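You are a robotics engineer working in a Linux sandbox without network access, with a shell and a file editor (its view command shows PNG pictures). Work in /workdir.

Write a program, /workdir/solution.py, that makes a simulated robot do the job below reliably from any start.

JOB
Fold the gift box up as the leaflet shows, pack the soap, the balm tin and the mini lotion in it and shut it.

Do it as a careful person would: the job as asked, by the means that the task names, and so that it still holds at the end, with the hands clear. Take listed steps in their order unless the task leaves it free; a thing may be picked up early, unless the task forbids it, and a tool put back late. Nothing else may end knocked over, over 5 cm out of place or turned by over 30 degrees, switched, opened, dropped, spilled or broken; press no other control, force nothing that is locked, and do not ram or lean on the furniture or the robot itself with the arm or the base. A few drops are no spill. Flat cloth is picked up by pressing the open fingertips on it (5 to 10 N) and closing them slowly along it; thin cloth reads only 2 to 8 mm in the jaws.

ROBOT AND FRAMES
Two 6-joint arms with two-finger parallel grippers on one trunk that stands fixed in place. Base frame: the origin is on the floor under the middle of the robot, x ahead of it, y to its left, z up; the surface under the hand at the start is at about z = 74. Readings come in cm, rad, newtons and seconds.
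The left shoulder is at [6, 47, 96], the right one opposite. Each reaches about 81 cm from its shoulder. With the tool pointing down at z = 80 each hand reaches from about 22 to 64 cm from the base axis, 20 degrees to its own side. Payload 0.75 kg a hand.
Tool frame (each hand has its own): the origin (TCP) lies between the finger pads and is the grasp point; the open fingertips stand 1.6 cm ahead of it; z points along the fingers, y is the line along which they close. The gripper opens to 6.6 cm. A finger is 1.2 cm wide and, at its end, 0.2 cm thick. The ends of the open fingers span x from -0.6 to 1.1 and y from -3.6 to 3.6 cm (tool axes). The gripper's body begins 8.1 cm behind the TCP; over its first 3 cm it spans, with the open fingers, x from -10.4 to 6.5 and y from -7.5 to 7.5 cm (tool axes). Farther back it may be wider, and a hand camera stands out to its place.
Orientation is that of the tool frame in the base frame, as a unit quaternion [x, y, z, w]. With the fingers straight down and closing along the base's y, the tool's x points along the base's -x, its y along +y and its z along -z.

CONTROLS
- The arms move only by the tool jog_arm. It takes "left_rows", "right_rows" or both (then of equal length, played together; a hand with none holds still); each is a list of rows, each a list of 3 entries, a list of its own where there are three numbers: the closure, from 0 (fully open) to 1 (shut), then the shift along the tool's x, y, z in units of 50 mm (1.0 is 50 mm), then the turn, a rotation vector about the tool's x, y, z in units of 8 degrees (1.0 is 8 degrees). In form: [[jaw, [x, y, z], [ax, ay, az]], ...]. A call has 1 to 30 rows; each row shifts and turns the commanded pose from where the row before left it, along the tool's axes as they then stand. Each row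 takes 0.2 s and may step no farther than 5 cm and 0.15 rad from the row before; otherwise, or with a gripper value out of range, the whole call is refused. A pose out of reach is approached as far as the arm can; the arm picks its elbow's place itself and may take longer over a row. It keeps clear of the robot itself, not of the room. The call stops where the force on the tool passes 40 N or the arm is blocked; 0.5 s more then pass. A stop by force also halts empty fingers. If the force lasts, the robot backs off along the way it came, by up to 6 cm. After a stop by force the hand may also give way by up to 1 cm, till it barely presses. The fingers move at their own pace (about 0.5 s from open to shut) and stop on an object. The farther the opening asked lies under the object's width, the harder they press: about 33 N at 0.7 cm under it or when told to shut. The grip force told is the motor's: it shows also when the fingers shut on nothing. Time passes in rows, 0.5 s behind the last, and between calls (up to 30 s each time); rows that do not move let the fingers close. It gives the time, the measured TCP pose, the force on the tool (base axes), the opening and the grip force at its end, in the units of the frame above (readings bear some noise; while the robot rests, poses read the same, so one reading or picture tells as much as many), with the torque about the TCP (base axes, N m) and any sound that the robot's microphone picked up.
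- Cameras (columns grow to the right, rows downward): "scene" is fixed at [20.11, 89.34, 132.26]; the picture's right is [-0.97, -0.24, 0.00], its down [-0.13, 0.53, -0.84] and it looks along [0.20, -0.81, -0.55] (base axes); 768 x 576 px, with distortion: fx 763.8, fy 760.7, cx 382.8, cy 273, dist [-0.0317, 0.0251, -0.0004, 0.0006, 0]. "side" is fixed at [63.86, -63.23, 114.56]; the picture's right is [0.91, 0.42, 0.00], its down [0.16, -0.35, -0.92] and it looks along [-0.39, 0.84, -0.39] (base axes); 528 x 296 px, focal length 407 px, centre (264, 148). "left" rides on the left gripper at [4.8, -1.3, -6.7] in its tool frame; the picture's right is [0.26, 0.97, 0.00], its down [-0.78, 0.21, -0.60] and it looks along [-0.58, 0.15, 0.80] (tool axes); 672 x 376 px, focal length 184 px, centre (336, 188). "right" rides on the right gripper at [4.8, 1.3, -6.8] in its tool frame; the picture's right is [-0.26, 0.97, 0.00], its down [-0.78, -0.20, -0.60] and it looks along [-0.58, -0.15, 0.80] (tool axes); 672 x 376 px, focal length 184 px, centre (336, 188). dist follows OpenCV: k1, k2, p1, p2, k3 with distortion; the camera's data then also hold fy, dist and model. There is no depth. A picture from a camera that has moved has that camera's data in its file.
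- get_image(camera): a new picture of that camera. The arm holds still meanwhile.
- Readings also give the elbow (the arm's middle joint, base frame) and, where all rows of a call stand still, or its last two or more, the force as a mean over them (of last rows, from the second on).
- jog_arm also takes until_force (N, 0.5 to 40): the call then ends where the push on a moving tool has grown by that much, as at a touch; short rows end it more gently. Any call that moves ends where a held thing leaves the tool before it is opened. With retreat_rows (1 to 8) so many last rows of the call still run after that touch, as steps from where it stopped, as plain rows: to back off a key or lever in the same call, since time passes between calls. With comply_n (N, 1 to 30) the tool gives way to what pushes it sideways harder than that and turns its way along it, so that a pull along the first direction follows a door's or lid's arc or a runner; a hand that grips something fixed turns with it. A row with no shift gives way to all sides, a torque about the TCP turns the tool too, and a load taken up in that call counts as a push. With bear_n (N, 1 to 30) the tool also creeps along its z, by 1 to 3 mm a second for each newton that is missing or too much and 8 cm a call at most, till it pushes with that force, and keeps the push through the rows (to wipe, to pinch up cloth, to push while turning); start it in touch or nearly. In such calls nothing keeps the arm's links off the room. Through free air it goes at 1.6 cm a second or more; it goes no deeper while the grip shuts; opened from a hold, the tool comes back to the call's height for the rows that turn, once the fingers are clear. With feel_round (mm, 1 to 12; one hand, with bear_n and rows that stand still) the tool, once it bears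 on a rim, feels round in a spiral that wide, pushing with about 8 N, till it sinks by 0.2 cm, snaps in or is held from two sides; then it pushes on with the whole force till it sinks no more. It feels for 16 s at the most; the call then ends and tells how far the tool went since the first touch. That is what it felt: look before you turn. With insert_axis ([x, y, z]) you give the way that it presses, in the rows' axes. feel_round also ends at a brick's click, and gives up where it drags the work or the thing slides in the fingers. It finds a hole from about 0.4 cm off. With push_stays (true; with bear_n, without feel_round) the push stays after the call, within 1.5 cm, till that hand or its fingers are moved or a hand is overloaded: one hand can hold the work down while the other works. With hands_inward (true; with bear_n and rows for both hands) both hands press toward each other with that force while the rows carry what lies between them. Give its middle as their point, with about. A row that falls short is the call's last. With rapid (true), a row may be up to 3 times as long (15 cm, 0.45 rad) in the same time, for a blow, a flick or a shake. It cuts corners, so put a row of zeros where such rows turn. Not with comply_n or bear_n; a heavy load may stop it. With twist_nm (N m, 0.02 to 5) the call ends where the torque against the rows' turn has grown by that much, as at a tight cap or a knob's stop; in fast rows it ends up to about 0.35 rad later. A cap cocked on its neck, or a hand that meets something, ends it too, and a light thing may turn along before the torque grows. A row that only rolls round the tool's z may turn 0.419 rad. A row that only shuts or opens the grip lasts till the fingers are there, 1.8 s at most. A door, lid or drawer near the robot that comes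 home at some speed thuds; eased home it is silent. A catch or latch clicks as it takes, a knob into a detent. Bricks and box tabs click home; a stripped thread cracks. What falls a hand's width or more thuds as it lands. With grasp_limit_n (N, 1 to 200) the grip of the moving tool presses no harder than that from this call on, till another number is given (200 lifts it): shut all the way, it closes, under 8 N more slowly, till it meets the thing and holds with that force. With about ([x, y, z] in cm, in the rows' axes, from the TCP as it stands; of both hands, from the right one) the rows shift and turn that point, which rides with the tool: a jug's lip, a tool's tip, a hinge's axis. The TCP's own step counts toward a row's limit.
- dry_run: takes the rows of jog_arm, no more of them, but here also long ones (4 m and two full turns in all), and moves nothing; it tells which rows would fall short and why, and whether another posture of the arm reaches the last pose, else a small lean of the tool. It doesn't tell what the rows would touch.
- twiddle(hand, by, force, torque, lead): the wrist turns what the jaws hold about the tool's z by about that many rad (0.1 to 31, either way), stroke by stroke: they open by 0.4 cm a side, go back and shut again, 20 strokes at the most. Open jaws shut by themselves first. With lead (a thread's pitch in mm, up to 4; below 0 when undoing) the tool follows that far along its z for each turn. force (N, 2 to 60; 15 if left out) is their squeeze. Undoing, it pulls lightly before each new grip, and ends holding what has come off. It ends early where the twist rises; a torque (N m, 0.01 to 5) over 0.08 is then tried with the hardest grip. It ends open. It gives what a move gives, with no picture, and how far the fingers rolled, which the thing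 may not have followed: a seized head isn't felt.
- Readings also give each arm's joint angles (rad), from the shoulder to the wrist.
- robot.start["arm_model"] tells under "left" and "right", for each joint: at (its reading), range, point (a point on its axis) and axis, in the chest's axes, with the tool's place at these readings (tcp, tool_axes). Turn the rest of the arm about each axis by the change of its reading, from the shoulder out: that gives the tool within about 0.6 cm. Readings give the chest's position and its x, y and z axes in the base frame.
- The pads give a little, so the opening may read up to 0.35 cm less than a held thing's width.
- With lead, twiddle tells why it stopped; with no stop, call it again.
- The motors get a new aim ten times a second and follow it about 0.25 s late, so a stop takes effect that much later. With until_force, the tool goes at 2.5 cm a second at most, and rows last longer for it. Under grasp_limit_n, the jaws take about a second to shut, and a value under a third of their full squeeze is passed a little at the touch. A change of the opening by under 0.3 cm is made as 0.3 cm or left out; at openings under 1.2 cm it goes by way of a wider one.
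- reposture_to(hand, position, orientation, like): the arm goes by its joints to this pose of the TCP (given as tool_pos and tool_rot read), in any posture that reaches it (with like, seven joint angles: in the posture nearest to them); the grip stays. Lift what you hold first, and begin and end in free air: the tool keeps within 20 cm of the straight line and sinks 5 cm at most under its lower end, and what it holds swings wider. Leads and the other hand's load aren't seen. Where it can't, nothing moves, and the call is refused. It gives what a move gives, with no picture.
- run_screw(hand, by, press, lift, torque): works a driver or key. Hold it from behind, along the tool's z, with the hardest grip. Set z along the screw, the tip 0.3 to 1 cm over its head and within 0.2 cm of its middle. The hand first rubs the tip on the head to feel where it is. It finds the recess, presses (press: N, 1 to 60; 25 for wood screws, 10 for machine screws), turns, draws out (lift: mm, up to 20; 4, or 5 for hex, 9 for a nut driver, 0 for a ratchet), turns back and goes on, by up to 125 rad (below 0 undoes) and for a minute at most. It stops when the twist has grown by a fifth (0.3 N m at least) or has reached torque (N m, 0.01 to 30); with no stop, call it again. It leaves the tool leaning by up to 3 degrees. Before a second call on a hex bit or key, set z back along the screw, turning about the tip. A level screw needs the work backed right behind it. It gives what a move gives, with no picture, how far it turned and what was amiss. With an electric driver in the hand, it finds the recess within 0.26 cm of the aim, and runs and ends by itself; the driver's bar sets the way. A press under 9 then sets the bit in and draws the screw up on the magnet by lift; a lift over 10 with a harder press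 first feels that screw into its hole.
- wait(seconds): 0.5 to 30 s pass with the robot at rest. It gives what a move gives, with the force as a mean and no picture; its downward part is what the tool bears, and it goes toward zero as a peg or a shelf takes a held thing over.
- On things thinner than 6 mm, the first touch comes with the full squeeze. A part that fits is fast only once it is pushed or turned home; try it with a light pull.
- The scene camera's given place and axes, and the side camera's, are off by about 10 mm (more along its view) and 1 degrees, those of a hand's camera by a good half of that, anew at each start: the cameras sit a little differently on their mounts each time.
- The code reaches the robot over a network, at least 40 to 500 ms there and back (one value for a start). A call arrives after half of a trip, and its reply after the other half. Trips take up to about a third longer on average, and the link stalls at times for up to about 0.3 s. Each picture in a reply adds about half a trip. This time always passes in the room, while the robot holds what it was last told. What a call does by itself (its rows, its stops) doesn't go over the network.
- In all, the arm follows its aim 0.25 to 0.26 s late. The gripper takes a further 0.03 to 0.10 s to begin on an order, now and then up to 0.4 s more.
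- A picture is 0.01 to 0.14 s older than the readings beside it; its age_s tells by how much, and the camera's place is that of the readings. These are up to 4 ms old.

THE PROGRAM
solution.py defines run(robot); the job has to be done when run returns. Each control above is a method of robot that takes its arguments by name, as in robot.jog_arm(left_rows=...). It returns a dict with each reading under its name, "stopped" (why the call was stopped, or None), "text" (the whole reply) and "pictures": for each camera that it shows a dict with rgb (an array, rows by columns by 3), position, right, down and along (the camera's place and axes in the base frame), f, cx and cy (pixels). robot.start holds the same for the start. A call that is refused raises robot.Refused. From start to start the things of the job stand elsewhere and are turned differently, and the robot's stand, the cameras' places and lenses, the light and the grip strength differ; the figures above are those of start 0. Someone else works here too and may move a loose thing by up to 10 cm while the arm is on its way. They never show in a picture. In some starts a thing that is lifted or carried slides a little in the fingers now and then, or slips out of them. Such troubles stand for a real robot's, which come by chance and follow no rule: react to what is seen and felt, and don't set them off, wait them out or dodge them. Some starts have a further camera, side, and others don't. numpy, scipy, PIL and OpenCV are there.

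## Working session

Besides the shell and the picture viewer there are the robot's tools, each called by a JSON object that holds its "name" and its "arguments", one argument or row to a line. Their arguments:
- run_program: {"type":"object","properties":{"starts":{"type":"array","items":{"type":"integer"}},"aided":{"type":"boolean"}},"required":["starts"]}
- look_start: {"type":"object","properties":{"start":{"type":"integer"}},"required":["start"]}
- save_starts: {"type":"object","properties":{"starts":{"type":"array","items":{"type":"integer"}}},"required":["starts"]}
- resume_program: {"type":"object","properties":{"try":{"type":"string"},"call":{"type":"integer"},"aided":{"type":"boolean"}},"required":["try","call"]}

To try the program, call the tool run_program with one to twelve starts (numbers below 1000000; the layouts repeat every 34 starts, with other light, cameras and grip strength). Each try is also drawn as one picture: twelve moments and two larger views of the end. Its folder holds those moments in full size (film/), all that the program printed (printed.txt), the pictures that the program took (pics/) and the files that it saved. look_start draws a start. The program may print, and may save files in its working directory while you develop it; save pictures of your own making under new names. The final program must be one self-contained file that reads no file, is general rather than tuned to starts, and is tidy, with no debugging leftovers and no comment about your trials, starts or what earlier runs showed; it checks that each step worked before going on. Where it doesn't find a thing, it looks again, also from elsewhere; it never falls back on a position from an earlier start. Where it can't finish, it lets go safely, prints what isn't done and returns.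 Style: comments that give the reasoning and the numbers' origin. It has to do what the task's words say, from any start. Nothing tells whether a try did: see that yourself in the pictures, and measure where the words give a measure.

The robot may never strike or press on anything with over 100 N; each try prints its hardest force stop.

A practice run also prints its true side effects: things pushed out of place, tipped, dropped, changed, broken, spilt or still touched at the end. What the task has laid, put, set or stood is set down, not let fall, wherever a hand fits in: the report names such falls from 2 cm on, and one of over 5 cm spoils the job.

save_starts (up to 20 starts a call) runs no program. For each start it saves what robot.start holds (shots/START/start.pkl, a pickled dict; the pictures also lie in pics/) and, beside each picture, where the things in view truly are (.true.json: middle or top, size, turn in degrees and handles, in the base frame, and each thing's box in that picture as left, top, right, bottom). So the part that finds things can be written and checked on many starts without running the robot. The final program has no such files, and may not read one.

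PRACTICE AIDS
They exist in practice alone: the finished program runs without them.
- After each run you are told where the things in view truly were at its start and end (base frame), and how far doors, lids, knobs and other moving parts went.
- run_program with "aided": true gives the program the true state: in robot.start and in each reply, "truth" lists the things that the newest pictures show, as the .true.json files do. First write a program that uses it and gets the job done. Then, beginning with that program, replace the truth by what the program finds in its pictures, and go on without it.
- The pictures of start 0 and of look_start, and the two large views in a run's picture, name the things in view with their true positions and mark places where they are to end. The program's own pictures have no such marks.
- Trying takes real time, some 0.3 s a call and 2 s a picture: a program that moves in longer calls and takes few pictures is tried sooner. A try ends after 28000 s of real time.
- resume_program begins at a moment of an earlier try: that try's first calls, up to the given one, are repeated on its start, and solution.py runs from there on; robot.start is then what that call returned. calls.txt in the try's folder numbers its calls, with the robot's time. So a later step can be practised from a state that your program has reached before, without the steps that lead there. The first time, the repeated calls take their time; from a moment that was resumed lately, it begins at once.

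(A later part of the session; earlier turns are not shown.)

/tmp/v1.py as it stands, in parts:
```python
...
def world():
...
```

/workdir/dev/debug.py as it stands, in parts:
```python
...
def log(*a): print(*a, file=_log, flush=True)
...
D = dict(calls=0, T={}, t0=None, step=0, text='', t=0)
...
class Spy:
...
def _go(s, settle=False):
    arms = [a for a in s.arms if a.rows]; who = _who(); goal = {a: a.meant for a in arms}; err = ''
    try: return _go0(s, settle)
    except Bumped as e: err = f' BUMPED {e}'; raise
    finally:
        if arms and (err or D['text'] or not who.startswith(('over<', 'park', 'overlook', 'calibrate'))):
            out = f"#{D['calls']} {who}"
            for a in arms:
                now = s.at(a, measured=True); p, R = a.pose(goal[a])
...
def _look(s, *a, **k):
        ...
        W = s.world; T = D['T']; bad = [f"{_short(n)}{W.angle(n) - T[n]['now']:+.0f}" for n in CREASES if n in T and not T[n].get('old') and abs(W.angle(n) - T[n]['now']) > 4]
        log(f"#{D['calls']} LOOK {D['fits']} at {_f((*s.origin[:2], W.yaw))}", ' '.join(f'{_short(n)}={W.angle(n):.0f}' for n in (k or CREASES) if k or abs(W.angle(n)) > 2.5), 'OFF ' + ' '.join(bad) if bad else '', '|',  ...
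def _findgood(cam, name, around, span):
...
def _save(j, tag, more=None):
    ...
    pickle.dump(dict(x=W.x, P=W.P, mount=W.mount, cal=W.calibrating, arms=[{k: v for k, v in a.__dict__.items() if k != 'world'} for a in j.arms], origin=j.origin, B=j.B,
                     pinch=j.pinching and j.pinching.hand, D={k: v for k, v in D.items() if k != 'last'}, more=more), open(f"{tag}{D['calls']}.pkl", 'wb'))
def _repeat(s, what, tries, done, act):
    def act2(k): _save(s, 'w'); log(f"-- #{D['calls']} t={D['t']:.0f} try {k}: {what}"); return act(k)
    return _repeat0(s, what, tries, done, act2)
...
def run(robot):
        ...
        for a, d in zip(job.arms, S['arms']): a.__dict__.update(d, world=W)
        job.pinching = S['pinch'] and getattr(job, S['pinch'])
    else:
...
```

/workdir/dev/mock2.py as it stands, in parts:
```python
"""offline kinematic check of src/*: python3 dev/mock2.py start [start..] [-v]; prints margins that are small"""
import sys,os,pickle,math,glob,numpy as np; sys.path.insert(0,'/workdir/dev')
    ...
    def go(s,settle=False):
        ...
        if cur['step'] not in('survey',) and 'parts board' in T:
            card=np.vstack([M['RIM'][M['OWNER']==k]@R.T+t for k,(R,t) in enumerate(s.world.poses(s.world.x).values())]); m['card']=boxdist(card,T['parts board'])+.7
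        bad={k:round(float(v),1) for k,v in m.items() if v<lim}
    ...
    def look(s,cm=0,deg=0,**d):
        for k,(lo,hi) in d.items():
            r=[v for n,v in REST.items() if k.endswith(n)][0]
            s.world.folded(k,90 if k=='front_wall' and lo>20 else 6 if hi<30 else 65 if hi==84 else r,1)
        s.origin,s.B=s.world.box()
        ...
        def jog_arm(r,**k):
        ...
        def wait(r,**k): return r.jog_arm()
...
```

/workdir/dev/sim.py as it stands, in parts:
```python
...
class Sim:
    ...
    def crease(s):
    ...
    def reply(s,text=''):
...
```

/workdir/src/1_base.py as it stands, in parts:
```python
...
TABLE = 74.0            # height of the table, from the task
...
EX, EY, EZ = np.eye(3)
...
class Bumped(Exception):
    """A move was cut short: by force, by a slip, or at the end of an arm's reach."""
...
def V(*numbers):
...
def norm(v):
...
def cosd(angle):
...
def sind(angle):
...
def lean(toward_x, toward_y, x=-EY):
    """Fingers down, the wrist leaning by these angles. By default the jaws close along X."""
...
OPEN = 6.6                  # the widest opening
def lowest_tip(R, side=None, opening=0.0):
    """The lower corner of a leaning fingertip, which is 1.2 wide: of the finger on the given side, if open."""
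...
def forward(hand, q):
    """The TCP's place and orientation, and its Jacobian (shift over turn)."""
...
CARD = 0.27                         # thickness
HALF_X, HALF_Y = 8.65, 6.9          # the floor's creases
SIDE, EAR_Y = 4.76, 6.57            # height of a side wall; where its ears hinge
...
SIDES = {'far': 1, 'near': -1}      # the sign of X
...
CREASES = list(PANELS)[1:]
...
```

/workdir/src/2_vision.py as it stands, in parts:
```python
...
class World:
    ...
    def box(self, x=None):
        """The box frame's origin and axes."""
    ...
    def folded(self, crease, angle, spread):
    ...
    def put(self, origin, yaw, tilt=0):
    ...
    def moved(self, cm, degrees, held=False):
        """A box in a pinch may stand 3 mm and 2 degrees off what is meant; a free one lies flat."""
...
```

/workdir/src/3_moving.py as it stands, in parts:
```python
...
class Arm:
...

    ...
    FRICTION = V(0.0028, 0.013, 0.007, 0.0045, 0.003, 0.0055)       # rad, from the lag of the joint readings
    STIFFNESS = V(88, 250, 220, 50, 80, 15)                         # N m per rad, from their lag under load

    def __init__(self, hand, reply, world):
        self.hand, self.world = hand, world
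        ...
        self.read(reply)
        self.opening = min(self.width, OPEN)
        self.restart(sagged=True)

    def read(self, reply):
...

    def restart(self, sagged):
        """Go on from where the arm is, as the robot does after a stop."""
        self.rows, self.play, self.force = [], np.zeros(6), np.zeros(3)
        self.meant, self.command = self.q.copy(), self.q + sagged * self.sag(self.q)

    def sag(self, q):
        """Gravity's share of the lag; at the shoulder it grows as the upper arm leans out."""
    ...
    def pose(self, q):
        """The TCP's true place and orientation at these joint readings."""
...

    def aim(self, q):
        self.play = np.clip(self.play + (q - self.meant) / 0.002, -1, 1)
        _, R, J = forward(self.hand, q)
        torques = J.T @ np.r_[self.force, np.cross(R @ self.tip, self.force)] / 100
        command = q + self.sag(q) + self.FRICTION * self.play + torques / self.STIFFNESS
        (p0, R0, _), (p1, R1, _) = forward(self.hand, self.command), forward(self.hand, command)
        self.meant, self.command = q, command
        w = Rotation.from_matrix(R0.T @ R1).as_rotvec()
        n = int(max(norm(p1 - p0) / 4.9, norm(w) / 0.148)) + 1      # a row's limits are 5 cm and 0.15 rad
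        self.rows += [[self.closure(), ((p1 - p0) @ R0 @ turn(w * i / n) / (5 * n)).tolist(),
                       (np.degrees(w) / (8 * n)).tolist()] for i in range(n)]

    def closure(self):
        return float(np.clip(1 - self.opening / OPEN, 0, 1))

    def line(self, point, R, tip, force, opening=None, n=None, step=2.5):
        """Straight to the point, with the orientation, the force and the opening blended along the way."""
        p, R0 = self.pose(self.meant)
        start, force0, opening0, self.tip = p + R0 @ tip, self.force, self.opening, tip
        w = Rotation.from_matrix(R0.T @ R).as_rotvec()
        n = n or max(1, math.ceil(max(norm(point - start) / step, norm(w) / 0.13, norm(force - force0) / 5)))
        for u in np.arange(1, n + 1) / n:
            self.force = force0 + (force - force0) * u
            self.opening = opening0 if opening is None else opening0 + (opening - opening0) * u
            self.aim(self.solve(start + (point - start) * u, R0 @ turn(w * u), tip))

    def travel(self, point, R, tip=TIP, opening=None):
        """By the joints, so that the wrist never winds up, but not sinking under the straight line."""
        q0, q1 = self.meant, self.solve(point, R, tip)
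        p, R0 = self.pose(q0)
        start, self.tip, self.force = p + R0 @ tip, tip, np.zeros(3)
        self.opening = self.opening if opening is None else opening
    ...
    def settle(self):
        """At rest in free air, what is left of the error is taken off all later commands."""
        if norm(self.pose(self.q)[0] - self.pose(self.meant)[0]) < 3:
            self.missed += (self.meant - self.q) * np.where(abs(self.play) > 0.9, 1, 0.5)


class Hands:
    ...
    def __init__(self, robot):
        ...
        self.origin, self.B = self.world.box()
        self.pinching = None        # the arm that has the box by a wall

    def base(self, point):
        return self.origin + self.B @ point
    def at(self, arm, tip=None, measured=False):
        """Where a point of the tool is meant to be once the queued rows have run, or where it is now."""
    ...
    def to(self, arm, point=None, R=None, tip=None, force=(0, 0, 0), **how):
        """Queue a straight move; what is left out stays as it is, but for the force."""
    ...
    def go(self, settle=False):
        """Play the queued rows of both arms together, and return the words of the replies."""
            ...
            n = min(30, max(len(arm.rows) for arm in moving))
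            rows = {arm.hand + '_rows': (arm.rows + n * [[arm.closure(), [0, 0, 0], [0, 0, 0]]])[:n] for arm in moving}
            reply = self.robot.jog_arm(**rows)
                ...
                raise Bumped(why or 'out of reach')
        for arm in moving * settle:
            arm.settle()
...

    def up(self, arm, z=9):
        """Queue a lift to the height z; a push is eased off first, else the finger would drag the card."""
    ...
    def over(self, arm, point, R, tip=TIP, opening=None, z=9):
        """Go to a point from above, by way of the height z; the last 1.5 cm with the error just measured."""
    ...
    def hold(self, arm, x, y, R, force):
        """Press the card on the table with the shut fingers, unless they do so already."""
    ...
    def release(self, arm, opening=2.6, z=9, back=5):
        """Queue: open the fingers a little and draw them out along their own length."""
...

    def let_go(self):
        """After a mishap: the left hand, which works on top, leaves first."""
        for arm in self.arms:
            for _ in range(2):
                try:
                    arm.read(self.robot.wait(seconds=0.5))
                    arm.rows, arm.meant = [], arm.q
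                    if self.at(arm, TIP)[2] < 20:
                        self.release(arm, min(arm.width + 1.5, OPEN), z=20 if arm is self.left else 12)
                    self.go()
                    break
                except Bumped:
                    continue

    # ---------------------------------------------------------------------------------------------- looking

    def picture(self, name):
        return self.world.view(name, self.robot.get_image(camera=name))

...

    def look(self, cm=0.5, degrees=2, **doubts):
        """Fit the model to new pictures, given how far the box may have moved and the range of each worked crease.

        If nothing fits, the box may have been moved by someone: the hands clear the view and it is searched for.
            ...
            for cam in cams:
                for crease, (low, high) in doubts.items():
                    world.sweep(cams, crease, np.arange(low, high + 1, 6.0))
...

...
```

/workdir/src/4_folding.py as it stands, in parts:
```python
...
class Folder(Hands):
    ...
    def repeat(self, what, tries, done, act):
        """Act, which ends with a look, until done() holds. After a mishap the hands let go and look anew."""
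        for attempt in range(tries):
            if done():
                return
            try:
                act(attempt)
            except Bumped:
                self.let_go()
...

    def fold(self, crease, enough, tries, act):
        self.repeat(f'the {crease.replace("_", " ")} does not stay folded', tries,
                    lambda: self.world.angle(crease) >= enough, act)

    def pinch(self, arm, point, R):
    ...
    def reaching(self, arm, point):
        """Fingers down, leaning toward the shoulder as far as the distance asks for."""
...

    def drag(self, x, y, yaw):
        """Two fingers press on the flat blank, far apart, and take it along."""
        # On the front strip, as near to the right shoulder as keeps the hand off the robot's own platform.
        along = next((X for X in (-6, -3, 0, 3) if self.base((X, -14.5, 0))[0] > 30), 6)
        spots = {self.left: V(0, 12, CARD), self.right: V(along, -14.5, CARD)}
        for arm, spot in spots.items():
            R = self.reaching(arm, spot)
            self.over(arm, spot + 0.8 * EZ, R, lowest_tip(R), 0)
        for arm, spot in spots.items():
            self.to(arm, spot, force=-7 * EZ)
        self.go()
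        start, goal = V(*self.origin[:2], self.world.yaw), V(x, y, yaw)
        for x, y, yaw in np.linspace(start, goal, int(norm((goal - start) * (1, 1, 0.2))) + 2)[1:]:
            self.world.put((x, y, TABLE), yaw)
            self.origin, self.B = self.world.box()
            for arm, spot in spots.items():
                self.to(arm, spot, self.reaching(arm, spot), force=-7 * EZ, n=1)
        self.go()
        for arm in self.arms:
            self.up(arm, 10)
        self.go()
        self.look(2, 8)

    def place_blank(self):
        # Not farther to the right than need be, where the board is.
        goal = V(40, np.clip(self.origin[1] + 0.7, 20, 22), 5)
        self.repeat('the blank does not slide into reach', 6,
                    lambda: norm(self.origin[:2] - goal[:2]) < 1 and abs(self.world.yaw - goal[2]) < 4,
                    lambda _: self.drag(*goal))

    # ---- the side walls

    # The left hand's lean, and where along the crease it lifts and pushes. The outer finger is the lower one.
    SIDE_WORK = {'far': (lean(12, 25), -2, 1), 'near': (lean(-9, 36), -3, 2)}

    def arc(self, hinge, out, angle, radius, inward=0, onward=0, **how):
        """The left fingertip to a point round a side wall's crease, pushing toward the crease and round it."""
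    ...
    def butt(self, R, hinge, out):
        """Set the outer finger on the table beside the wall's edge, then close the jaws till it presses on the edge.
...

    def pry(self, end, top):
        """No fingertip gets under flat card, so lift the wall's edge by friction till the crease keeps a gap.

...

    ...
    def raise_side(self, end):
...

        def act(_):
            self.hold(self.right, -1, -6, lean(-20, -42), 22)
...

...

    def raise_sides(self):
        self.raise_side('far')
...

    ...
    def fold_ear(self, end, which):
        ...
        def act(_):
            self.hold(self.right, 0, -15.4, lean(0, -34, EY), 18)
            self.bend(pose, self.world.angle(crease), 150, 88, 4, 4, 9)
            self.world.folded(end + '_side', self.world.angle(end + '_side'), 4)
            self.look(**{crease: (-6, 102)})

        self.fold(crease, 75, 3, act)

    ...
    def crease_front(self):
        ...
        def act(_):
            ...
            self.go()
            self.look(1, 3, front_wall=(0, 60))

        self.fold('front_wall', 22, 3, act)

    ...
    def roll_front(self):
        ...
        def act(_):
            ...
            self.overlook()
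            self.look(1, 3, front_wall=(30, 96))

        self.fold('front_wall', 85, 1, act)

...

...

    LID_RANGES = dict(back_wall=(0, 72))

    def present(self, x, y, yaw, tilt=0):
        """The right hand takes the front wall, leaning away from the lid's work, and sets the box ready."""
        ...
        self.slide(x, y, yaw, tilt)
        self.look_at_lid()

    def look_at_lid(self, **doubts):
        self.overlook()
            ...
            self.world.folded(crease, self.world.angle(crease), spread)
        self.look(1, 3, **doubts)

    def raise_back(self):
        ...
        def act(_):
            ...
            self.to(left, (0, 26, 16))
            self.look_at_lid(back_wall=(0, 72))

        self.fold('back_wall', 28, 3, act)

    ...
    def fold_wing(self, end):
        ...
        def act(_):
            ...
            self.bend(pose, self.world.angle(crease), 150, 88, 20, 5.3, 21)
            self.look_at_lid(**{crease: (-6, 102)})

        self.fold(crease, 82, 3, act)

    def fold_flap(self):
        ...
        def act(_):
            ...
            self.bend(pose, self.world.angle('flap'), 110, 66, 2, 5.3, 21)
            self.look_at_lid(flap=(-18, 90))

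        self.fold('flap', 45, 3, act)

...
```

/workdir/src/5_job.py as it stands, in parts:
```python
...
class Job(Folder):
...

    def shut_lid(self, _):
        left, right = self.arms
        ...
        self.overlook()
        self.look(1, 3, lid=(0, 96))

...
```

```bash
cd /workdir && python3 - <<'EOF'
import re
p='src/3_moving.py'; s=open(p).read()
def rep(a,b):
    global s
    assert s.count(a)==1,(a,s.count(a)); s=s.replace(a,b)
rep('''    STIFFNESS = V(88, 250, 220, 50, 80, 15)                         # N m per rad, from their lag under load
''','''    STIFFNESS = V(88, 250, 220, 50, 80, 15)                         # N m per rad, from their lag under load
    SHOULDER_END = 1.21                                             # rad, just short of the second joint's range
''')
rep('''        self.opening = min(self.width, OPEN)
        self.restart(sagged=True)
''','''        self.opening = min(self.width, OPEN)
        self.restart(self.q + self.sag(self.q))
''')
rep('''    def restart(self, sagged):
        """Go on from where the arm is, as the robot does after a stop."""
        self.rows, self.play, self.force = [], np.zeros(6), np.zeros(3)
        self.meant, self.command = self.q.copy(), self.q + sagged * self.sag(self.q)
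''','''    def restart(self, command):
        """Drop what is queued and go on from where the arm is, with this as the robot's present command."""
        self.rows, self.play, self.force = [], np.zeros(6), np.zeros(3)
        self.meant, self.command, self.sent = self.q, command, command
''')
a=s.index('    def aim(self, q):'); b=s.index('    def line(self')
s=s[:a]+'''    def aim(self, q):
        """Queue the rows to the joints q, each with the command that it leaves."""
        self.play = np.clip(self.play + (q - self.meant) / 0.002, -1, 1)
        _, R, J = forward(self.hand, q)
        free = q + self.sag(q) + self.FRICTION * self.play
        twist = J.T @ np.r_[self.force, np.cross(R @ self.tip, self.force)] / 100 / self.STIFFNESS
        if twist[1] > 0:        # far out, the arm presses only as hard as the shoulder's range allows
            twist *= np.clip((self.SHOULDER_END - free[1]) / twist[1], 0, 1)
        for n in itertools.count(1):
            commands = np.linspace(self.command, free + twist, n + 1)
            poses = [forward(self.hand, command) for command in commands]
            steps = V(*[((p1 - p0) @ R0, Rotation.from_matrix(R0.T @ R1).as_rotvec())
                        for (p0, R0, _), (p1, R1, _) in zip(poses, poses[1:])])
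            if (np.linalg.norm(steps, axis=2) < (4.9, 0.148)).all():        # a row's limits are 5 cm and 0.15 rad
                break
        self.meant, self.command = q, commands[-1]
        self.rows += [([self.closure(), (shift / 5).tolist(), (np.degrees(w) / 8).tolist()], command)
                      for (shift, w), command in zip(steps, commands[1:])]

    def closure(self):
        return float(np.clip(1 - self.opening / OPEN, 0, 1))

    def take(self, n):
        """The next n rows off the queue, filled up with rows that stand still."""
        rows = []
        for row, self.sent in self.rows[:n]:
            rows.append(row)
        del self.rows[:n]
        return rows + (n - len(rows)) * [[self.closure(), [0, 0, 0], [0, 0, 0]]]

'''+s[b:]
rep('''        if norm(self.pose(self.q)[0] - self.pose(self.meant)[0]) < 3:
            self.missed += (self.meant - self.q) * np.where(abs(self.play) > 0.9, 1, 0.5)
''','''        if norm(self.pose(self.q)[0] - self.pose(self.meant)[0]) > 2.2:     # more than sag and friction explain
            raise Bumped(f'the {self.hand} hand is held up')
        self.missed += (self.meant - self.q) * np.where(abs(self.play) > 0.9, 1, 0.5)
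''')
a=s.index("            rows = {arm.hand + '_rows'"); b=s.index("        for arm in moving * settle")
s=s[:a]+'''            reply = self.robot.jog_arm(**{arm.hand + '_rows': arm.take(n) for arm in moving})
            text += reply['text']
            for arm in self.arms:
                arm.read(reply)
                if reply['stopped']:        # the robot then takes the measured poses of both arms as its commands
                    arm.restart(arm.q)
            if reply['stopped'] or 'out of reach' in text:
                raise Bumped(reply['stopped'] or 'out of reach')
'''+s[b:]
a=s.index("    def let_go(self):"); b=s.index("    # ---------------------------------------------------------------------------------------------- looking")
s=s[:a]+'''    def let_go(self):
        """After a mishap: the hands open and leave, the left one, which works on top, first."""
        for arm in self.arms:
            arm.restart(arm.sent)
        for arm, z in zip(self.arms, (20, 12)):
            for _ in range(3):
                try:
                    self.to(arm, opening=min(arm.width + 1.5, OPEN), n=3)
                    self.go()
                    self.release(arm, z=z, back=5 * (self.at(arm)[2] < z))
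                    self.go()
                    arm.missed = np.zeros(6)
                    arm.restart(arm.q + arm.sag(arm.q))     # in free air, the readings tell the command
                    break
                except Bumped:
                    arm.restart(arm.sent)

'''+s[b:]
rep('''        self.pinching = None        # the arm that has the box by a wall
''','''        self.pinching = None        # the arm that has the box by a wall
        self.doubts = {}            # the creases being worked, each with the range that it may stand in
''')
rep('''    def look(self, cm=0.5, degrees=2, **doubts):
        """Fit the model to new pictures, given how far the box may have moved and the range of each worked crease.
''','''    def look(self, cm=0.5, degrees=2):
        """Fit the model to new pictures, given how far the box may have moved.
''')
rep("for crease, (low, high) in doubts.items():","for crease, (low, high) in self.doubts.items():")
open(p,'w').write(s)

p='src/4_folding.py'; s=open(p).read()
rep('''    def fold(self, crease, enough, tries, act):
        self.repeat(f'the {crease.replace("_", " ")} does not stay folded', tries,
                    lambda: self.world.angle(crease) >= enough, act)
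''','''    def fold(self, crease, enough, span, tries, act):
        """Work a crease till it rests at enough degrees; meanwhile it is looked for all over its span."""
        self.doubts = {crease: span}
        self.repeat(f'the {crease.replace("_", " ")} does not stay folded', tries,
                    lambda: self.world.angle(crease) >= enough, act)
        self.doubts = {}
''')
rep("        for attempt in range(tries):\n","        for _ in range(tries):\n")
rep("                act(attempt)\n","                act()\n")
s=s.replace("def act(_):","def act():")
a=s.index("    def drag(self"); b=s.index("    # ---- the side walls")
s=s[:a]+'''    def drag(self, x, y, yaw):
        """Two fingers press on the flat card, far apart, and take it along against the table's friction of 0.3."""
        # On the front strip, as near to the right shoulder as keeps the hand off the robot's own platform.
        along = next((X for X in (-6, -3, 0, 3) if self.base((X, -14.5, 0))[0] > 30), 6)
        spots = {self.left: (V(0, 12, CARD), 13), self.right: (V(along, -14.5, CARD), 9)}
        for arm, (spot, _) in spots.items():
            R = self.reaching(arm, spot)
            self.over(arm, spot + 0.8 * EZ, R, lowest_tip(R), 0)
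        for arm, (spot, force) in spots.items():
            self.to(arm, spot, force=-force * EZ)
        self.go()
        start, goal = V(*self.origin[:2], self.world.yaw), V(x, y, yaw)
        for x, y, yaw in np.linspace(start, goal, int(norm((goal - start) * (1, 1, 0.2))) + 3)[1:]:
            self.world.put((x, y, TABLE), yaw)
            self.origin, self.B = self.world.box()
            for arm, (spot, force) in spots.items():
                way = spot - self.at(arm)
                pull = 0.2 * way / max(norm(way), 0.3)
                self.to(arm, spot, self.reaching(arm, spot), force=force * (pull - EZ), n=1)
        self.go()
        for arm in self.arms:
            self.up(arm, 10)
        self.go()
        self.look(2, 8)

    def place(self, goal, cm, degrees):
        self.repeat('the blank does not slide into reach', 6,
                    lambda: norm(self.origin[:2] - goal[:2]) < cm and abs(self.world.yaw - goal[2]) < degrees,
                    lambda: self.drag(*goal))

    def place_blank(self):
        # Not farther to the right than need be, where the board is.
        self.home = V(41.3, np.clip(self.origin[1] + 0.5, 19.5, 21.5), 2)
        self.place(self.home, 1, 3)

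'''+s[b:]
a=s.index("    def pry(self"); b=s.index("    def raise_sides")
s=s[:a]+'''    def pry(self, end, height):
        """No fingertip gets under flat card, so lift the wall's edge by friction till the crease keeps a gap.

        The pad's friction on card is about 0.35, so the 11 N on the edge carry the 3 N that the crease resists
        with; the holding hand pushes back with half of it. Tells whether the edge stayed on the finger.
        """
        (R, y, _), out, holder = self.SIDE_WORK[end], EX * SIDES[end], self.right
        self.butt(R, out * HALF_X + EY * y, out)
        hinge, weight = self.at(self.left) - out * SIDE, holder.force[2] * EZ
        self.to(holder, force=weight + 5.5 * out, n=3)
        self.arc(hinge, out, 0, SIDE, 7.7, -3, n=1)
        rise, missing, held = 0, height, True
        for _ in range(3):
            if held and missing > 0.15:
                full = rise + missing
                while rise < full:      # slowly at first, while the joints' friction turns round
                    rise = min(rise + 0.1 + 0.4 * min(rise, 0.8), full)
                    self.arc(hinge, out, math.degrees(rise / SIDE), SIDE, min(11, 7.7 + 3.3 * rise),
                             min(1.2 + 0.4 * rise, 10 * rise - 2), n=1)
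                self.go()
                now = self.at(self.left, measured=True)
                held, missing = norm(now - hinge) > SIDE - 0.8, height - now[2]
        rest = max(3, 0.55 * math.degrees(rise / SIDE) - 4)
        self.to(holder, force=weight, n=3)
        self.arc(hinge, out, rest, SIDE, 4.4, n=4)
        self.arc(hinge, out, rest, SIDE + 0.9, tip=lowest_tip(R, out, OPEN), opening=OPEN, n=3)
        self.go()
        return held

    def swing(self, end, *stages):
        """Swing a side wall up on the finger through these (angle, radius), with the force that its crease asks.

        From the arm's lag, the crease resists with 5 N cm, and 0.16 more for each degree.
        """
        out = EX * SIDES[end]
        for angle, radius in stages:
            self.arc(out * HALF_X + EY * self.SIDE_WORK[end][2], out, angle, radius,
                     3 * (angle < 35), (5 + 0.16 * angle) / np.interp(angle, (68, 92), (4.5, 3.8)))

    def scoop(self, end):
        """Slide the fingertip into the gap and lift the wall."""
        (R, _, y), out = self.SIDE_WORK[end], EX * SIDES[end]
        self.butt(R, out * HALF_X + EY * y, out)
        self.swing(end, (3, 4.1), (10, 4.1), (20, 4), (30, 3.9), (40, 3.7), (55, 3.6), (68, 3.6))
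        self.go()

    def overbend(self, end):
        """Press the wall over as far as its ears allow, 142 degrees, and let it come back slowly."""
        out = EX * SIDES[end]
        hinge = out * HALF_X + EY * self.SIDE_WORK[end][2]
        self.swing(end, *((angle, 3.9) for angle in range(80, 141, 12)))
        self.arc(hinge, out, 142, 3.9, 0, 10.5)     # 12 N would bend the ears backward
        self.go()
        self.robot.wait(seconds=25)
        for angle in (135, 122, 110, *range(103, 65, -6)):
            self.arc(hinge, out, angle, 4, 0, max(0, angle - 85) / 10, n=1)
        self.arc(hinge, out, 62, 6.4)
        self.up(self.left)
        self.go()
        for ear in ('_front_ear', '_back_ear'):
            self.world.folded(end + ear, -4, 5)

    def raise_side(self, end):
        crease, out, (R, _, y) = end + '_side', EX * SIDES[end], self.SIDE_WORK[end]
        height = 1.7        # cm at the edge, or 22 degrees, of which 6 stay

        def act():
            nonlocal height
            self.place(self.home + (-0.3, 0, 2), 1.5, 6)
            self.hold(self.right, -1, -6, lean(-20, -42), 22)
            angle = min(self.world.angle(crease), 80) - 12
            if angle > 3:
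                self.over(self.left, out * (HALF_X + 6.4 * cosd(angle)) + EY * y + EZ * 6.4 * sind(angle),
                          R, lowest_tip(R, out, OPEN), OPEN)
                self.arc(out * HALF_X + EY * y, out, angle, 3.9)
                self.swing(end, *((a, 3.8) for a in np.arange(angle + 12, 75, 12)))
            else:
                held = self.pry(end, height)
                self.look()
                if not held or height < 1.3:        # a slip undoes the set: go up in smaller stages
                    height = height + 0.8 if held else max(1.1, height - 0.35)
                    return
                self.scoop(end)
                self.look()
                if self.world.angle(crease) < 45:
                    return
            self.overbend(end)
            self.look()

        self.fold(crease, 76, (0, 100), 12, act)

'''+s[b:]
rep('''            self.look(**{crease: (-6, 102)})

        self.fold(crease, 75, 3, act)''','''            self.look()

        self.fold(crease, 75, (-6, 102), 4, act)''')
rep('''            self.hold(self.right, 0, -15.4, lean(0, -34, EY), 18)
''','''            self.place(self.home + (-0.8, 0, 3), 2, 7)
            self.hold(self.right, 0, -15.4, lean(0, -34, EY), 18)
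''')
rep('''            self.look(1, 3, front_wall=(0, 60))

        self.fold('front_wall', 22, 3, act)''','''            self.look(1, 3)

        self.fold('front_wall', 22, (0, 60), 3, act)''')
rep('''            self.look(1, 3, front_wall=(30, 96))

        self.fold('front_wall', 85, 1, act)''','''            self.look(1, 3)

        self.fold('front_wall', 85, (30, 96), 1, act)''')
rep('''    LID_RANGES = dict(back_wall=(0, 72))

''','')
rep("def look_at_lid(self, **doubts):","def look_at_lid(self):")
rep("self.look(1, 3, **doubts)","self.look(1, 3)")
rep('''            self.look_at_lid(back_wall=(0, 72))

        self.fold('back_wall', 28, 3, act)''','''            self.look_at_lid()

        self.fold('back_wall', 28, (0, 72), 3, act)''')
rep('''            self.look_at_lid(**{crease: (-6, 102)})

        self.fold(crease, 82, 3, act)''','''            self.look_at_lid()

        self.fold(crease, 82, (-6, 102), 3, act)''')
rep('''            self.look_at_lid(flap=(-18, 90))

        self.fold('flap', 45, 3, act)''','''            self.look_at_lid()

        self.fold('flap', 45, (-18, 90), 3, act)''')
open(p,'w').write(s)

p='src/5_job.py'; s=open(p).read()
rep("def shut_lid(self, _):","def shut_lid(self):")
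rep("self.look(1, 3, lid=(0, 96))","self.doubts = {'lid': (0, 96)}\n        self.look(1, 3)")
open(p,'w').write(s)

p='dev/debug.py'; s=open(p).read()
rep("for n in (k or CREASES) if k or abs(W.angle(n)) > 2.5)","for n in (s.doubts or CREASES) if s.doubts or abs(W.angle(n)) > 2.5)")
rep("""    def act2(k): _save(s, 'w'); log(f"-- #{D['calls']} t={D['t']:.0f} try {k}: {what}"); return act(k)""","""    def act2(): _save(s, 'w'); log(f"-- #{D['calls']} t={D['t']:.0f} try: {what}"); return act()""")
rep("pinch=j.pinching and j.pinching.hand,","pinch=j.pinching and j.pinching.hand, attrs={k: v for k, v in j.__dict__.items() if k not in ('robot', 'world', 'left', 'right', 'arms', 'pinching')},")
rep("        job.pinching = S['pinch']","        job.__dict__.update(S['attrs']); job.pinching = S['pinch']")
rep("        if arms and (err or D['text'] or not who","        if arms and (err or D['text'] or settle and max(norm(a.pose(a.q)[0] - a.pose(goal[a])[0]) for a in arms) > 1.3 or not who")
open(p,'w').write(s)
p='dev/mock2.py'; s=open(p).read()
rep("""        for k,(lo,hi) in d.items():""","""        who=sys._getframe(1); A=s.left; tipz=s.at(A)[2]
        for k,(lo,hi) in s.doubts.items():
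            if k==cur.get('idle') or 'drag' in who.f_code.co_name or 'present' in who.f_back.f_code.co_name: continue""")
rep("6 if hi<30 else 65 if hi==84 else r,1)","6 if k.endswith('side') and tipz<2 else 65 if k.endswith('side') and tipz<5 else r,1)")
open(p,'w').write(s)
EOF
grep -n "def look" -A8 dev/mock2.py | cut -c1-200; python3 dev/mock2.py 33 23 -p
```

```text
60:    def look(s,cm=0,deg=0,**d):
61-        who=sys._getframe(1); A=s.left; tipz=s.at(A)[2]
62-        for k,(lo,hi) in s.doubts.items():
63-            if k==cur.get('idle') or 'drag' in who.f_code.co_name or 'present' in who.f_back.f_code.co_name: continue
64-            r=[v for n,v in REST.items() if k.endswith(n)][0]
65-            s.world.folded(k,90 if k=='front_wall' and lo>20 else 6 if k.endswith('side') and tipz<2 else 65 if k.endswith('side') and tipz<5 else r,1)
66-        s.origin,s.B=s.world.box()
67-    def find(w,cam,*a):
68-        b=T['gift box']; w.put((*b['centre'][:2],74),b['yaw']); return True
33 fold_lid_tabs over:752 bend:914 {'lq4': 0.7} 14/20
33 carry right soap [ 41.5 -20.7  77. ] -> [36.5 -1.  74. ] (0, 0)
33 carry left soap [36.5 -1.  76.2] -> [35.9 15.2 74.3] (0, 0)
33 carry right tin [ 50.  -18.1  76.8] -> [36.5 -1.  74. ] (0, 0)
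33 carry left tin [36.5 -1.  76. ] -> [43.5 17.3 74.3] (0, 0)
33 carry right lotion [ 58.8 -17.5  77. ] -> [36.5 -1.  74. ] (-16, 0)
33 carry left lotion [36.5 -1.  76.2] -> [39.  21.3 74.3] (0, 0)
23 place_blank drag:955 place:962 {'card': 1.1} 
23 place_blank drag:958 place:962 {'card': 1.1} 
23 raise_sides over:752 hold:757 {'card': 1.1} 
23 raise_sides over:752 hold:757 {'card': 1.1} 
23 raise_sides hold:759 act:1071 {'card': 1.1} 
23 raise_sides over:752 butt:988 {'card': 1.1} 
23 raise_sides over:752 butt:988 {'card': 1.1} 
23 raise_sides butt:990 pry:1009 {'card': 1.1} 
23 raise_sides butt:998 pry:1009 {'card': 1.1} 
23 raise_sides pry:1021 act:1079 {'card': 1.1} 
23 raise_sides pry:1028 act:1079 {'card': 1.1} 
23 raise_sides over:752 butt:988 {'card': 1.1} 
23 raise_sides over:752 butt:988 {'card': 1.1} 
23 raise_sides butt:990 scoop:1044 {'card': 1.1} 
23 raise_sides butt:998 scoop:1044 {'card': 1.1} 
23 raise_sides scoop:1046 act:1084 {'card': 1.1} 
23 raise_sides overbend:1054 act:1088 {'card': 1.1} 
23 raise_sides overbend:1060 act:1088 {'card': 1.1} 
23 raise_sides over:752 butt:988 {'card': 1.1} 
23 raise_sides over:752 butt:988 {'card': 1.1} 
23 raise_sides butt:990 pry:1009 {'card': 1.1} 
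23 raise_sides butt:998 pry:1009 {'card': 1.1} 
23 raise_sides pry:1021 act:1079 {'card': 1.1} 
23 raise_sides pry:1028 act:1079 {'card': 1.1} 
23 raise_sides over:752 butt:988 {'card': 1.1} 
23 raise_sides over:752 butt:988 {'card': 1.1} 
23 raise_sides butt:990 scoop:1044 {'card': 1.1} 
23 raise_sides butt:998 scoop:1044 {'card': 1.1} 
23 raise_sides scoop:1046 act:1084 {'card': 1.1} 
23 raise_sides overbend:1054 act:1088 {'card': 1.1} 
23 raise_sides overbend:1060 act:1088 {'card': 1.1} 
23 fold_ears over:752 hold:757 {'card': 1.1} 
23 fold_ears over:752 hold:757 {'card': 1.1} 
23 fold_ears hold:759 act:1112 {'card': 1.1} 
23 fold_ears over:752 bend:914 {'card': 1.1} 
23 fold_ears over:752 bend:914 {'card': 1.1} 
23 fold_ears bend:916 act:1113 {'card': 1.1} 
23 fold_ears bend:918 act:1113 {'card': 1.1} 
23 fold_ears bend:921 act:1113 {'card': 1.1} 
23 fold_ears bend:926 act:1113 {'card': 1.1} 
23 fold_ears over:752 bend:914 {'card': 1.1} 
23 fold_ears over:752 bend:914 {'card': 1.1} 
23 fold_ears bend:916 act:1113 {'card': 1.1} 
23 fold_ears bend:918 act:1113 {'card': 1.1} 
23 fold_ears bend:921 act:1113 {'card': 1.1} 
23 fold_ears bend:926 act:1113 {'card': 1.1} 
23 fold_ears over:752 bend:914 {'card': 1.1} 
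23 fold_ears over:752 bend:914 {'card': 1.1} 
23 fold_ears bend:916 act:1113 {'card': 1.1} 
23 fold_ears bend:918 act:1113 {'card': 1.1} 
23 fold_ears bend:921 act:1113 {'card': 1.1} 
23 fold_ears bend:926 act:1113 {'card': 1.1} 
23 fold_ears over:752 bend:914 {'card': 1.1} 
23 fold_ears over:752 bend:914 {'card': 1.1} 
23 fold_ears bend:916 act:1113 {'card': 1.1} 
23 fold_ears bend:918 act:1113 {'card': 1.1} 
23 fold_ears bend:921 act:1113 {'card': 1.1} 
23 fold_ears bend:926 act:1113 {'card': 1.1} 
23 crease_front over:752 act:1135 {'card': 1.1} 
23 crease_front over:752 act:1135 {'card': 1.1} 
23 crease_front over:752 hold:757 {'card': 1.1} 
23 crease_front over:752 hold:757 {'card': 1.1} 
23 crease_front hold:759 act:1136 {'card': 1.1} 
23 crease_front over:752 pinch:893 {'card': 1.1} 
23 crease_front over:752 pinch:893 {'card': 1.1} 
23 crease_front pinch:896 act:1137 {'card': 1.1} 
23 crease_front swing:1132 act:1138 {'card': 1.1} 
23 crease_front swing:1132 act:1140 {'card': 1.1} 
23 crease_front act:1143 crease_front:1153 {'card': 1.1} 
23 crease_front swing:1132 act:1144 {'card': 1.1} 
23 roll_front over:752 act:1171 {'rsoap': 1.0} 0/1
23 roll_front act:1175 roll_front:1191 {'rsoap': 0.9} 2/5
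23 fold_lid_tabs over:752 bend:914 {'lq4': 0.7} 14/20
23 carry right soap [44.6 -3.6 77. ] -> [35.5  3.5 74. ] (0, 0)
23 carry left soap [35.5  3.5 76.2] -> [35.9 15.2 74.3] (0, 0)
23 carry right tin [ 38.8 -10.3  76.8] -> [35.5  3.5 74. ] (0, 0)
23 carry left tin [35.5  3.5 76. ] -> [43.5 17.3 74.3] (0, 0)
23 carry right lotion [ 31.6 -15.5  77. ] -> [35.5  3.5 74. ] (0, 0)
23 carry left lotion [35.5  3.5 76.2] -> [39.  21.3 74.3] (0, 0)
```

```bash
cd /workdir && sed -i "s/m\['card'\]=boxdist(card,T\['parts board'\])+.7/m['card']=boxdist(card,T['parts board'])+1.1/" dev/mock2.py && dev/mall | tail -25; dev/mk
```

```text
fold_lid_tabs over lq4 34 0:0.7 1:0.7 2:0.7 3:0.7 4:0.7 5:0.7
roll_front over ritem 4 3:0.9 9:0.9 21:1.0 23:1.0
roll_front act ritem 4 3:0.9 9:0.9 23:0.9 21:1.0
pack park rext 1 3:0.9
fold_ears hold ritem 6 4:1.1 8:1.1 20:1.1 24:1.1 29:1.1 18:1.2
crease_front over ritem 6 4:1.1 8:1.1 20:1.1 24:1.1 29:1.1 18:1.2
survey park lext 1 13:1.0
```

{"name": "run_program", "arguments": {
  "starts": [33,23,8],
  "aided": true
}}

```text
start 33: the program ran to its end; ended at 349 s after 156 calls; force stops 0; side effects: none; picture: runs/046_start33/film.png
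truly, at the start (base frame, cm): gift box middle [36.6, 10.9, 74.1], turned -13.0 degrees; soap middle [41.5, -20.7, 75.9], turned 107.0 degrees; gift box inside top [36.7, 11.1, 74.3], turned -13.0 degrees; balm tin middle [50.0, -18.1, 75.8], turned 91.0 degrees; mini lotion middle [58.8, -17.5, 75.9], turned -174.0 degrees; gift box front wall middle [34.5, 1.8, 74.1], turned to -0.0 degrees (shut 90.0, open 0.0); gift box left side middle [25.9, 13.5, 74.1], turned to 0.0 degrees (shut 90.0, open 0.0); gift box wall top middle [33.8, -0.8, 74.1], turned to -0.0 degrees (shut 90.0, open 0.0); gift box back wall middle [38.8, 20.0, 74.1], turned to -0.0 degrees (shut 90.0, open 0.0); gift box left front ear middle [23.7, 4.2, 74.1], turned to -0.0 degrees (shut 90.0, open 0.0); gift box inner wall middle [33.2, -3.5, 74.1], turned to 0.0 degrees (shut 90.0, open 0.0); gift box left back ear middle [28.0, 22.5, 74.1], turned to 0.0 degrees (shut 90.0, open 0.0); gift box right side middle [47.4, 8.4, 74.1], turned to 0.0 degrees (shut 90.0, open 0.0); gift box right front ear middle [45.2, -0.9, 74.1], turned to -0.0 degrees (shut 90.0, open 0.0); gift box right back ear middle [49.5, 17.4, 74.1], turned to 0.0 degrees (shut 90.0, open 0.0); gift box lid middle [40.8, 28.5, 74.1], turned to -0.0 degrees (shut 90.0, open 0.0)
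truly, at the end (base frame, cm): gift box middle [40.9, 20.0, 74.2], turned 4.0 degrees; soap middle [41.5, -20.7, 75.9], turned 107.0 degrees; gift box inside top [40.8, 20.2, 74.3], turned 4.0 degrees; balm tin middle [50.0, -18.1, 75.8], turned 91.0 degrees; mini lotion middle [58.8, -17.5, 75.9], turned -174.0 degrees; gift box inner wall middle [41.9, 5.3, 74.2], turned to 0.2 degrees (shut 90.0, open 0.0); gift box wall top middle [41.7, 8.0, 74.2], turned to -0.2 degrees (shut 90.0, open 0.0); gift box front wall middle [41.5, 10.7, 74.2], turned to -0.0 degrees (shut 90.0, open 0.0); gift box right front ear middle [50.5, 11.2, 76.5], turned to -0.6 degrees (shut 90.0, open 0.0); gift box left front ear middle [34.8, 13.2, 77.3], turned to 92.3 degrees (shut 90.0, open 0.0); gift box left side middle [31.5, 19.4, 76.5], turned to 73.0 degrees (shut 90.0, open 0.0); gift box left back ear middle [33.6, 26.3, 77.2], turned to 86.3 degrees (shut 90.0, open 0.0); gift box right side middle [49.8, 20.6, 76.5], turned to 81.9 degrees (shut 90.0, open 0.0); parts board middle [50.2, -19.1, 74.4], turned 101.0 degrees; gift box right back ear middle [46.7, 27.2, 76.9], turned to 86.7 degrees (shut 90.0, open 0.0); gift box back wall middle [40.2, 29.3, 74.2], turned to -0.1 degrees (shut 90.0, open 0.0)
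truly, parts that move: gift box front wall turns from 90 (shut) to 0 (open) degrees: -0 at the start, -2 to 0.5 on the way, -0 at the end; gift box left side turns from 90 (shut) to 0 (open) degrees: 0 at the start, 0 to 143 on the way, 73 at the end; gift box wall top turns from 90 (shut) to 0 (open) degrees: -0 at the start, -0.3 to 0.7 on the way, -0.2 at the end; gift box back wall turns from 90 (shut) to 0 (open) degrees: -0 at the start, -0.6 to -0 on the way, -0.1 at the end; gift box left front ear turns from 90 (shut) to 0 (open) degrees: -0 at the start, -19.5 to 155.6 on the way, 92.3 at the end; gift box inner wall turns from 90 (shut) to 0 (open) degrees: 0 at the start, 0 to 1.6 on the way, 0.2 at the end; gift box left back ear turns from 90 (shut) to 0 (open) degrees: 0 at the start, -19.5 to 149.9 on the way, 86.3 at the end; gift box right side turns from 90 (shut) to 0 (open) degrees: 0 at the start, 0 to 141.5 on the way, 81.9 at the end
stopped at fold_ears the near front ear does not stay folded

start 23: the program ran to its end; ended at 392 s after 176 calls; force stops 1, the hardest at 40 N; side effects: none; picture: runs/046_start23/film.png
truly, at the start (base frame, cm): gift box middle [33.5, 26.5, 74.1], turned 2.0 degrees; soap middle [44.6, -3.6, 75.9], turned -41.0 degrees; gift box inside top [33.5, 26.7, 74.3], turned 2.0 degrees; balm tin middle [38.8, -10.3, 75.8], turned -57.0 degrees; mini lotion middle [31.6, -15.5, 75.9], turned 38.0 degrees; parts board middle [38.2, -9.6, 74.4], turned -47.0 degrees; gift box inner wall middle [34.0, 11.8, 74.1], turned to 0.0 degrees (shut 90.0, open 0.0); gift box right back ear middle [44.2, 36.2, 74.1], turned to 0.0 degrees (shut 90.0, open 0.0); gift box back wall middle [33.2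, 35.8, 74.1], turned to -0.0 degrees (shut 90.0, open 0.0); gift box wall top middle [33.9, 14.4, 74.1], turned to -0.0 degrees (shut 90.0, open 0.0); gift box right side middle [44.6, 26.9, 74.1], turned to 0.0 degrees (shut 90.0, open 0.0); gift box right lid wing middle [42.8, 45.3, 74.1], turned to 0.0 degrees (shut 90.0, open 0.0); gift box lid middle [32.8, 44.6, 74.1], turned to 0.0 degrees (shut 90.0, open 0.0); gift box front wall middle [33.8, 17.2, 74.1], turned to -0.0 degrees (shut 90.0, open 0.0); gift box left front ear middle [22.8, 16.6, 74.1], turned to -0.0 degrees (shut 90.0, open 0.0); gift box right front ear middle [44.9, 17.4, 74.1], turned to -0.0 degrees (shut 90.0, open 0.0)
truly, at the end (base frame, cm): gift box middle [36.9, 16.9, 74.2], turned 14.0 degrees; soap middle [44.6, -3.6, 75.9], turned -41.0 degrees; gift box inside top [36.8, 17.1, 74.3], turned 14.0 degrees; balm tin middle [38.8, -10.3, 75.8], turned -57.0 degrees; mini lotion middle [31.6, -15.5, 75.9], turned 38.0 degrees; gift box inner wall middle [39.2, 7.5, 81.0], turned to 4.8 degrees (shut 90.0, open 0.0); gift box wall top middle [39.3, 7.3, 78.3], turned to 38.0 degrees (shut 90.0, open 0.0); gift box front wall middle [38.9, 8.8, 76.1], turned to 51.8 degrees (shut 90.0, open 0.0); gift box left front ear middle [32.7, 8.9, 76.8], turned to 86.9 degrees (shut 90.0, open 0.0); gift box right front ear middle [44.3, 11.8, 76.8], turned to 86.5 degrees (shut 90.0, open 0.0); gift box left side middle [28.2, 14.8, 76.6], turned to 84.3 degrees (shut 90.0, open 0.0); gift box right side middle [45.5, 19.1, 76.6], turned to 84.5 degrees (shut 90.0, open 0.0); parts board middle [38.2, -9.6, 74.4], turned -47.0 degrees; gift box left back ear middle [29.2, 22.0, 76.8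], turned to 86.2 degrees (shut 90.0, open 0.0); gift box right back ear middle [41.3, 25.0, 76.8], turned to 86.4 degrees (shut 90.0, open 0.0); gift box back wall middle [34.6, 26.0, 74.1], turned to -0.0 degrees (shut 90.0, open 0.0)
truly, parts that move: gift box inner wall turns from 90 (shut) to 0 (open) degrees: 0 at the start, 0 to 16.1 on the way, 4.8 at the end; gift box right back ear turns from 90 (shut) to 0 (open) degrees: 0 at the start, -20 to 150 on the way, 86.4 at the end; gift box back wall turns from 90 (shut) to 0 (open) degrees: -0 at the start, -1.3 to 0.7 on the way, -0 at the end; gift box wall top turns from 90 (shut) to 0 (open) degrees: -0 at the start, -0.2 to 68.7 on the way, 38 at the end; gift box right side turns from 90 (shut) to 0 (open) degrees: 0 at the start, 0 to 143.3 on the way, 84.5 at the end; gift box right lid wing turns from 90 (shut) to 0 (open) degrees: 0 at the start, 0 to 0.2 on the way, 0.2 at the end; gift box lid turns from 90 (shut) to 0 (open) degrees: 0 at the start, -0.1 to 0.2 on the way, -0 at the end; gift box front wall turns from 90 (shut) to 0 (open) degrees: -0 at the start, -2.2 to 92.7 on the way, 51.8 at the end
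stopped at roll_front the front wall does not stay folded

start 8: the program ran to its end; ended at 441 s after 221 calls; force stops 0; side effects: none; picture: runs/046_start8/film.png
truly, at the start (base frame, cm): gift box middle [49.1, 22.2, 74.1], turned 26.0 degrees; soap middle [41.8, -11.8, 75.9], turned 90.0 degrees; gift box inside top [49.0, 22.4, 74.3], turned 26.0 degrees; balm tin middle [50.6, -11.8, 75.8], turned 74.0 degrees; mini lotion middle [59.2, -13.8, 75.9], turned 169.0 degrees; gift box left side middle [39.1, 17.5, 74.1], turned to 0.0 degrees (shut 90.0, open 0.0); gift box left back ear middle [35.1, 25.8, 74.1], turned to 0.0 degrees (shut 90.0, open 0.0); gift box left front ear middle [43.2, 8.9, 74.1], turned to -0.0 degrees (shut 90.0, open 0.0); parts board middle [50.5, -12.8, 74.4], turned 84.0 degrees; gift box left lid wing middle [32.1, 34.5, 74.1], turned to 0.0 degrees (shut 90.0, open 0.0); gift box back wall middle [45.0, 30.6, 74.1], turned to -0.0 degrees (shut 90.0, open 0.0); gift box front wall middle [53.1, 13.8, 74.1], turned to -0.0 degrees (shut 90.0, open 0.0); gift box wall top middle [54.3, 11.3, 74.1], turned to -0.0 degrees (shut 90.0, open 0.0); gift box lid middle [41.3, 38.6, 74.1], turned to 0.0 degrees (shut 90.0, open 0.0); gift box inner wall middle [55.4, 8.9, 74.1], turned to 0.0 degrees (shut 90.0, open 0.0); gift box right side middle [59.1, 27.0, 74.1], turned to 0.0 degrees (shut 90.0, open 0.0)
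truly, at the end (base frame, cm): gift box middle [34.8, 11.0, 74.2], turned 11.0 degrees; soap middle [41.8, -11.8, 75.9], turned 90.0 degrees; gift box inside top [34.8, 11.2, 74.3], turned 11.0 degrees; balm tin middle [50.6, -11.8, 75.8], turned 74.0 degrees; mini lotion middle [59.2, -13.8, 75.9], turned 169.0 degrees; gift box right back ear middle [39.6, 18.8, 76.8], turned to 86.2 degrees (shut 90.0, open 0.0); gift box left back ear middle [27.5, 16.5, 76.7], turned to 85.8 degrees (shut 90.0, open 0.0); gift box back wall middle [33.0, 20.2, 74.2], turned to 0.1 degrees (shut 90.0, open 0.0); gift box lid middle [31.4, 28.8, 74.2], turned to -0.2 degrees (shut 90.0, open 0.0); gift box right lid wing middle [41.2, 31.0, 74.2], turned to 0.1 degrees (shut 90.0, open 0.0); gift box right side middle [43.5, 12.7, 76.6], turned to 84.6 degrees (shut 90.0, open 0.0); gift box lid flap middle [29.8, 37.0, 74.2], turned to 0.2 degrees (shut 90.0, open 0.0); gift box inner wall middle [36.2, 3.4, 79.5], turned to 70.9 degrees (shut 90.0, open 0.0); gift box left side middle [26.1, 9.4, 76.6], turned to 85.6 degrees (shut 90.0, open 0.0); gift box left lid wing middle [21.5, 27.2, 74.2], turned to 0.2 degrees (shut 90.0, open 0.0); gift box right front ear middle [41.9, 5.5, 76.8], turned to 86.1 degrees (shut 90.0, open 0.0)
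truly, parts that move: gift box left side turns from 90 (shut) to 0 (open) degrees: 0 at the start, 0 to 142.9 on the way, 85.6 at the end; gift box left back ear turns from 90 (shut) to 0 (open) degrees: 0 at the start, -19 to 149.6 on the way, 85.8 at the end; gift box left front ear turns from 90 (shut) to 0 (open) degrees: -0 at the start, -19 to 150.5 on the way, 86.7 at the end; gift box left lid wing turns from 90 (shut) to 0 (open) degrees: 0 at the start, 0 to 0.3 on the way, 0.2 at the end; gift box back wall turns from 90 (shut) to 0 (open) degrees: -0 at the start, -1.3 to 2.5 on the way, 0.1 at the end; gift box front wall turns from 90 (shut) to 0 (open) degrees: -0 at the start, -1.7 to 92.1 on the way, 51.4 at the end; gift box wall top turns from 90 (shut) to 0 (open) degrees: -0 at the start, -0.2 to 62.3 on the way, 33.9 at the end; gift box lid turns from 90 (shut) to 0 (open) degrees: 0 at the start, -0.2 to 0.3 on the way, -0.2 at the end
stopped at roll_front the front wall does not stay folded
```

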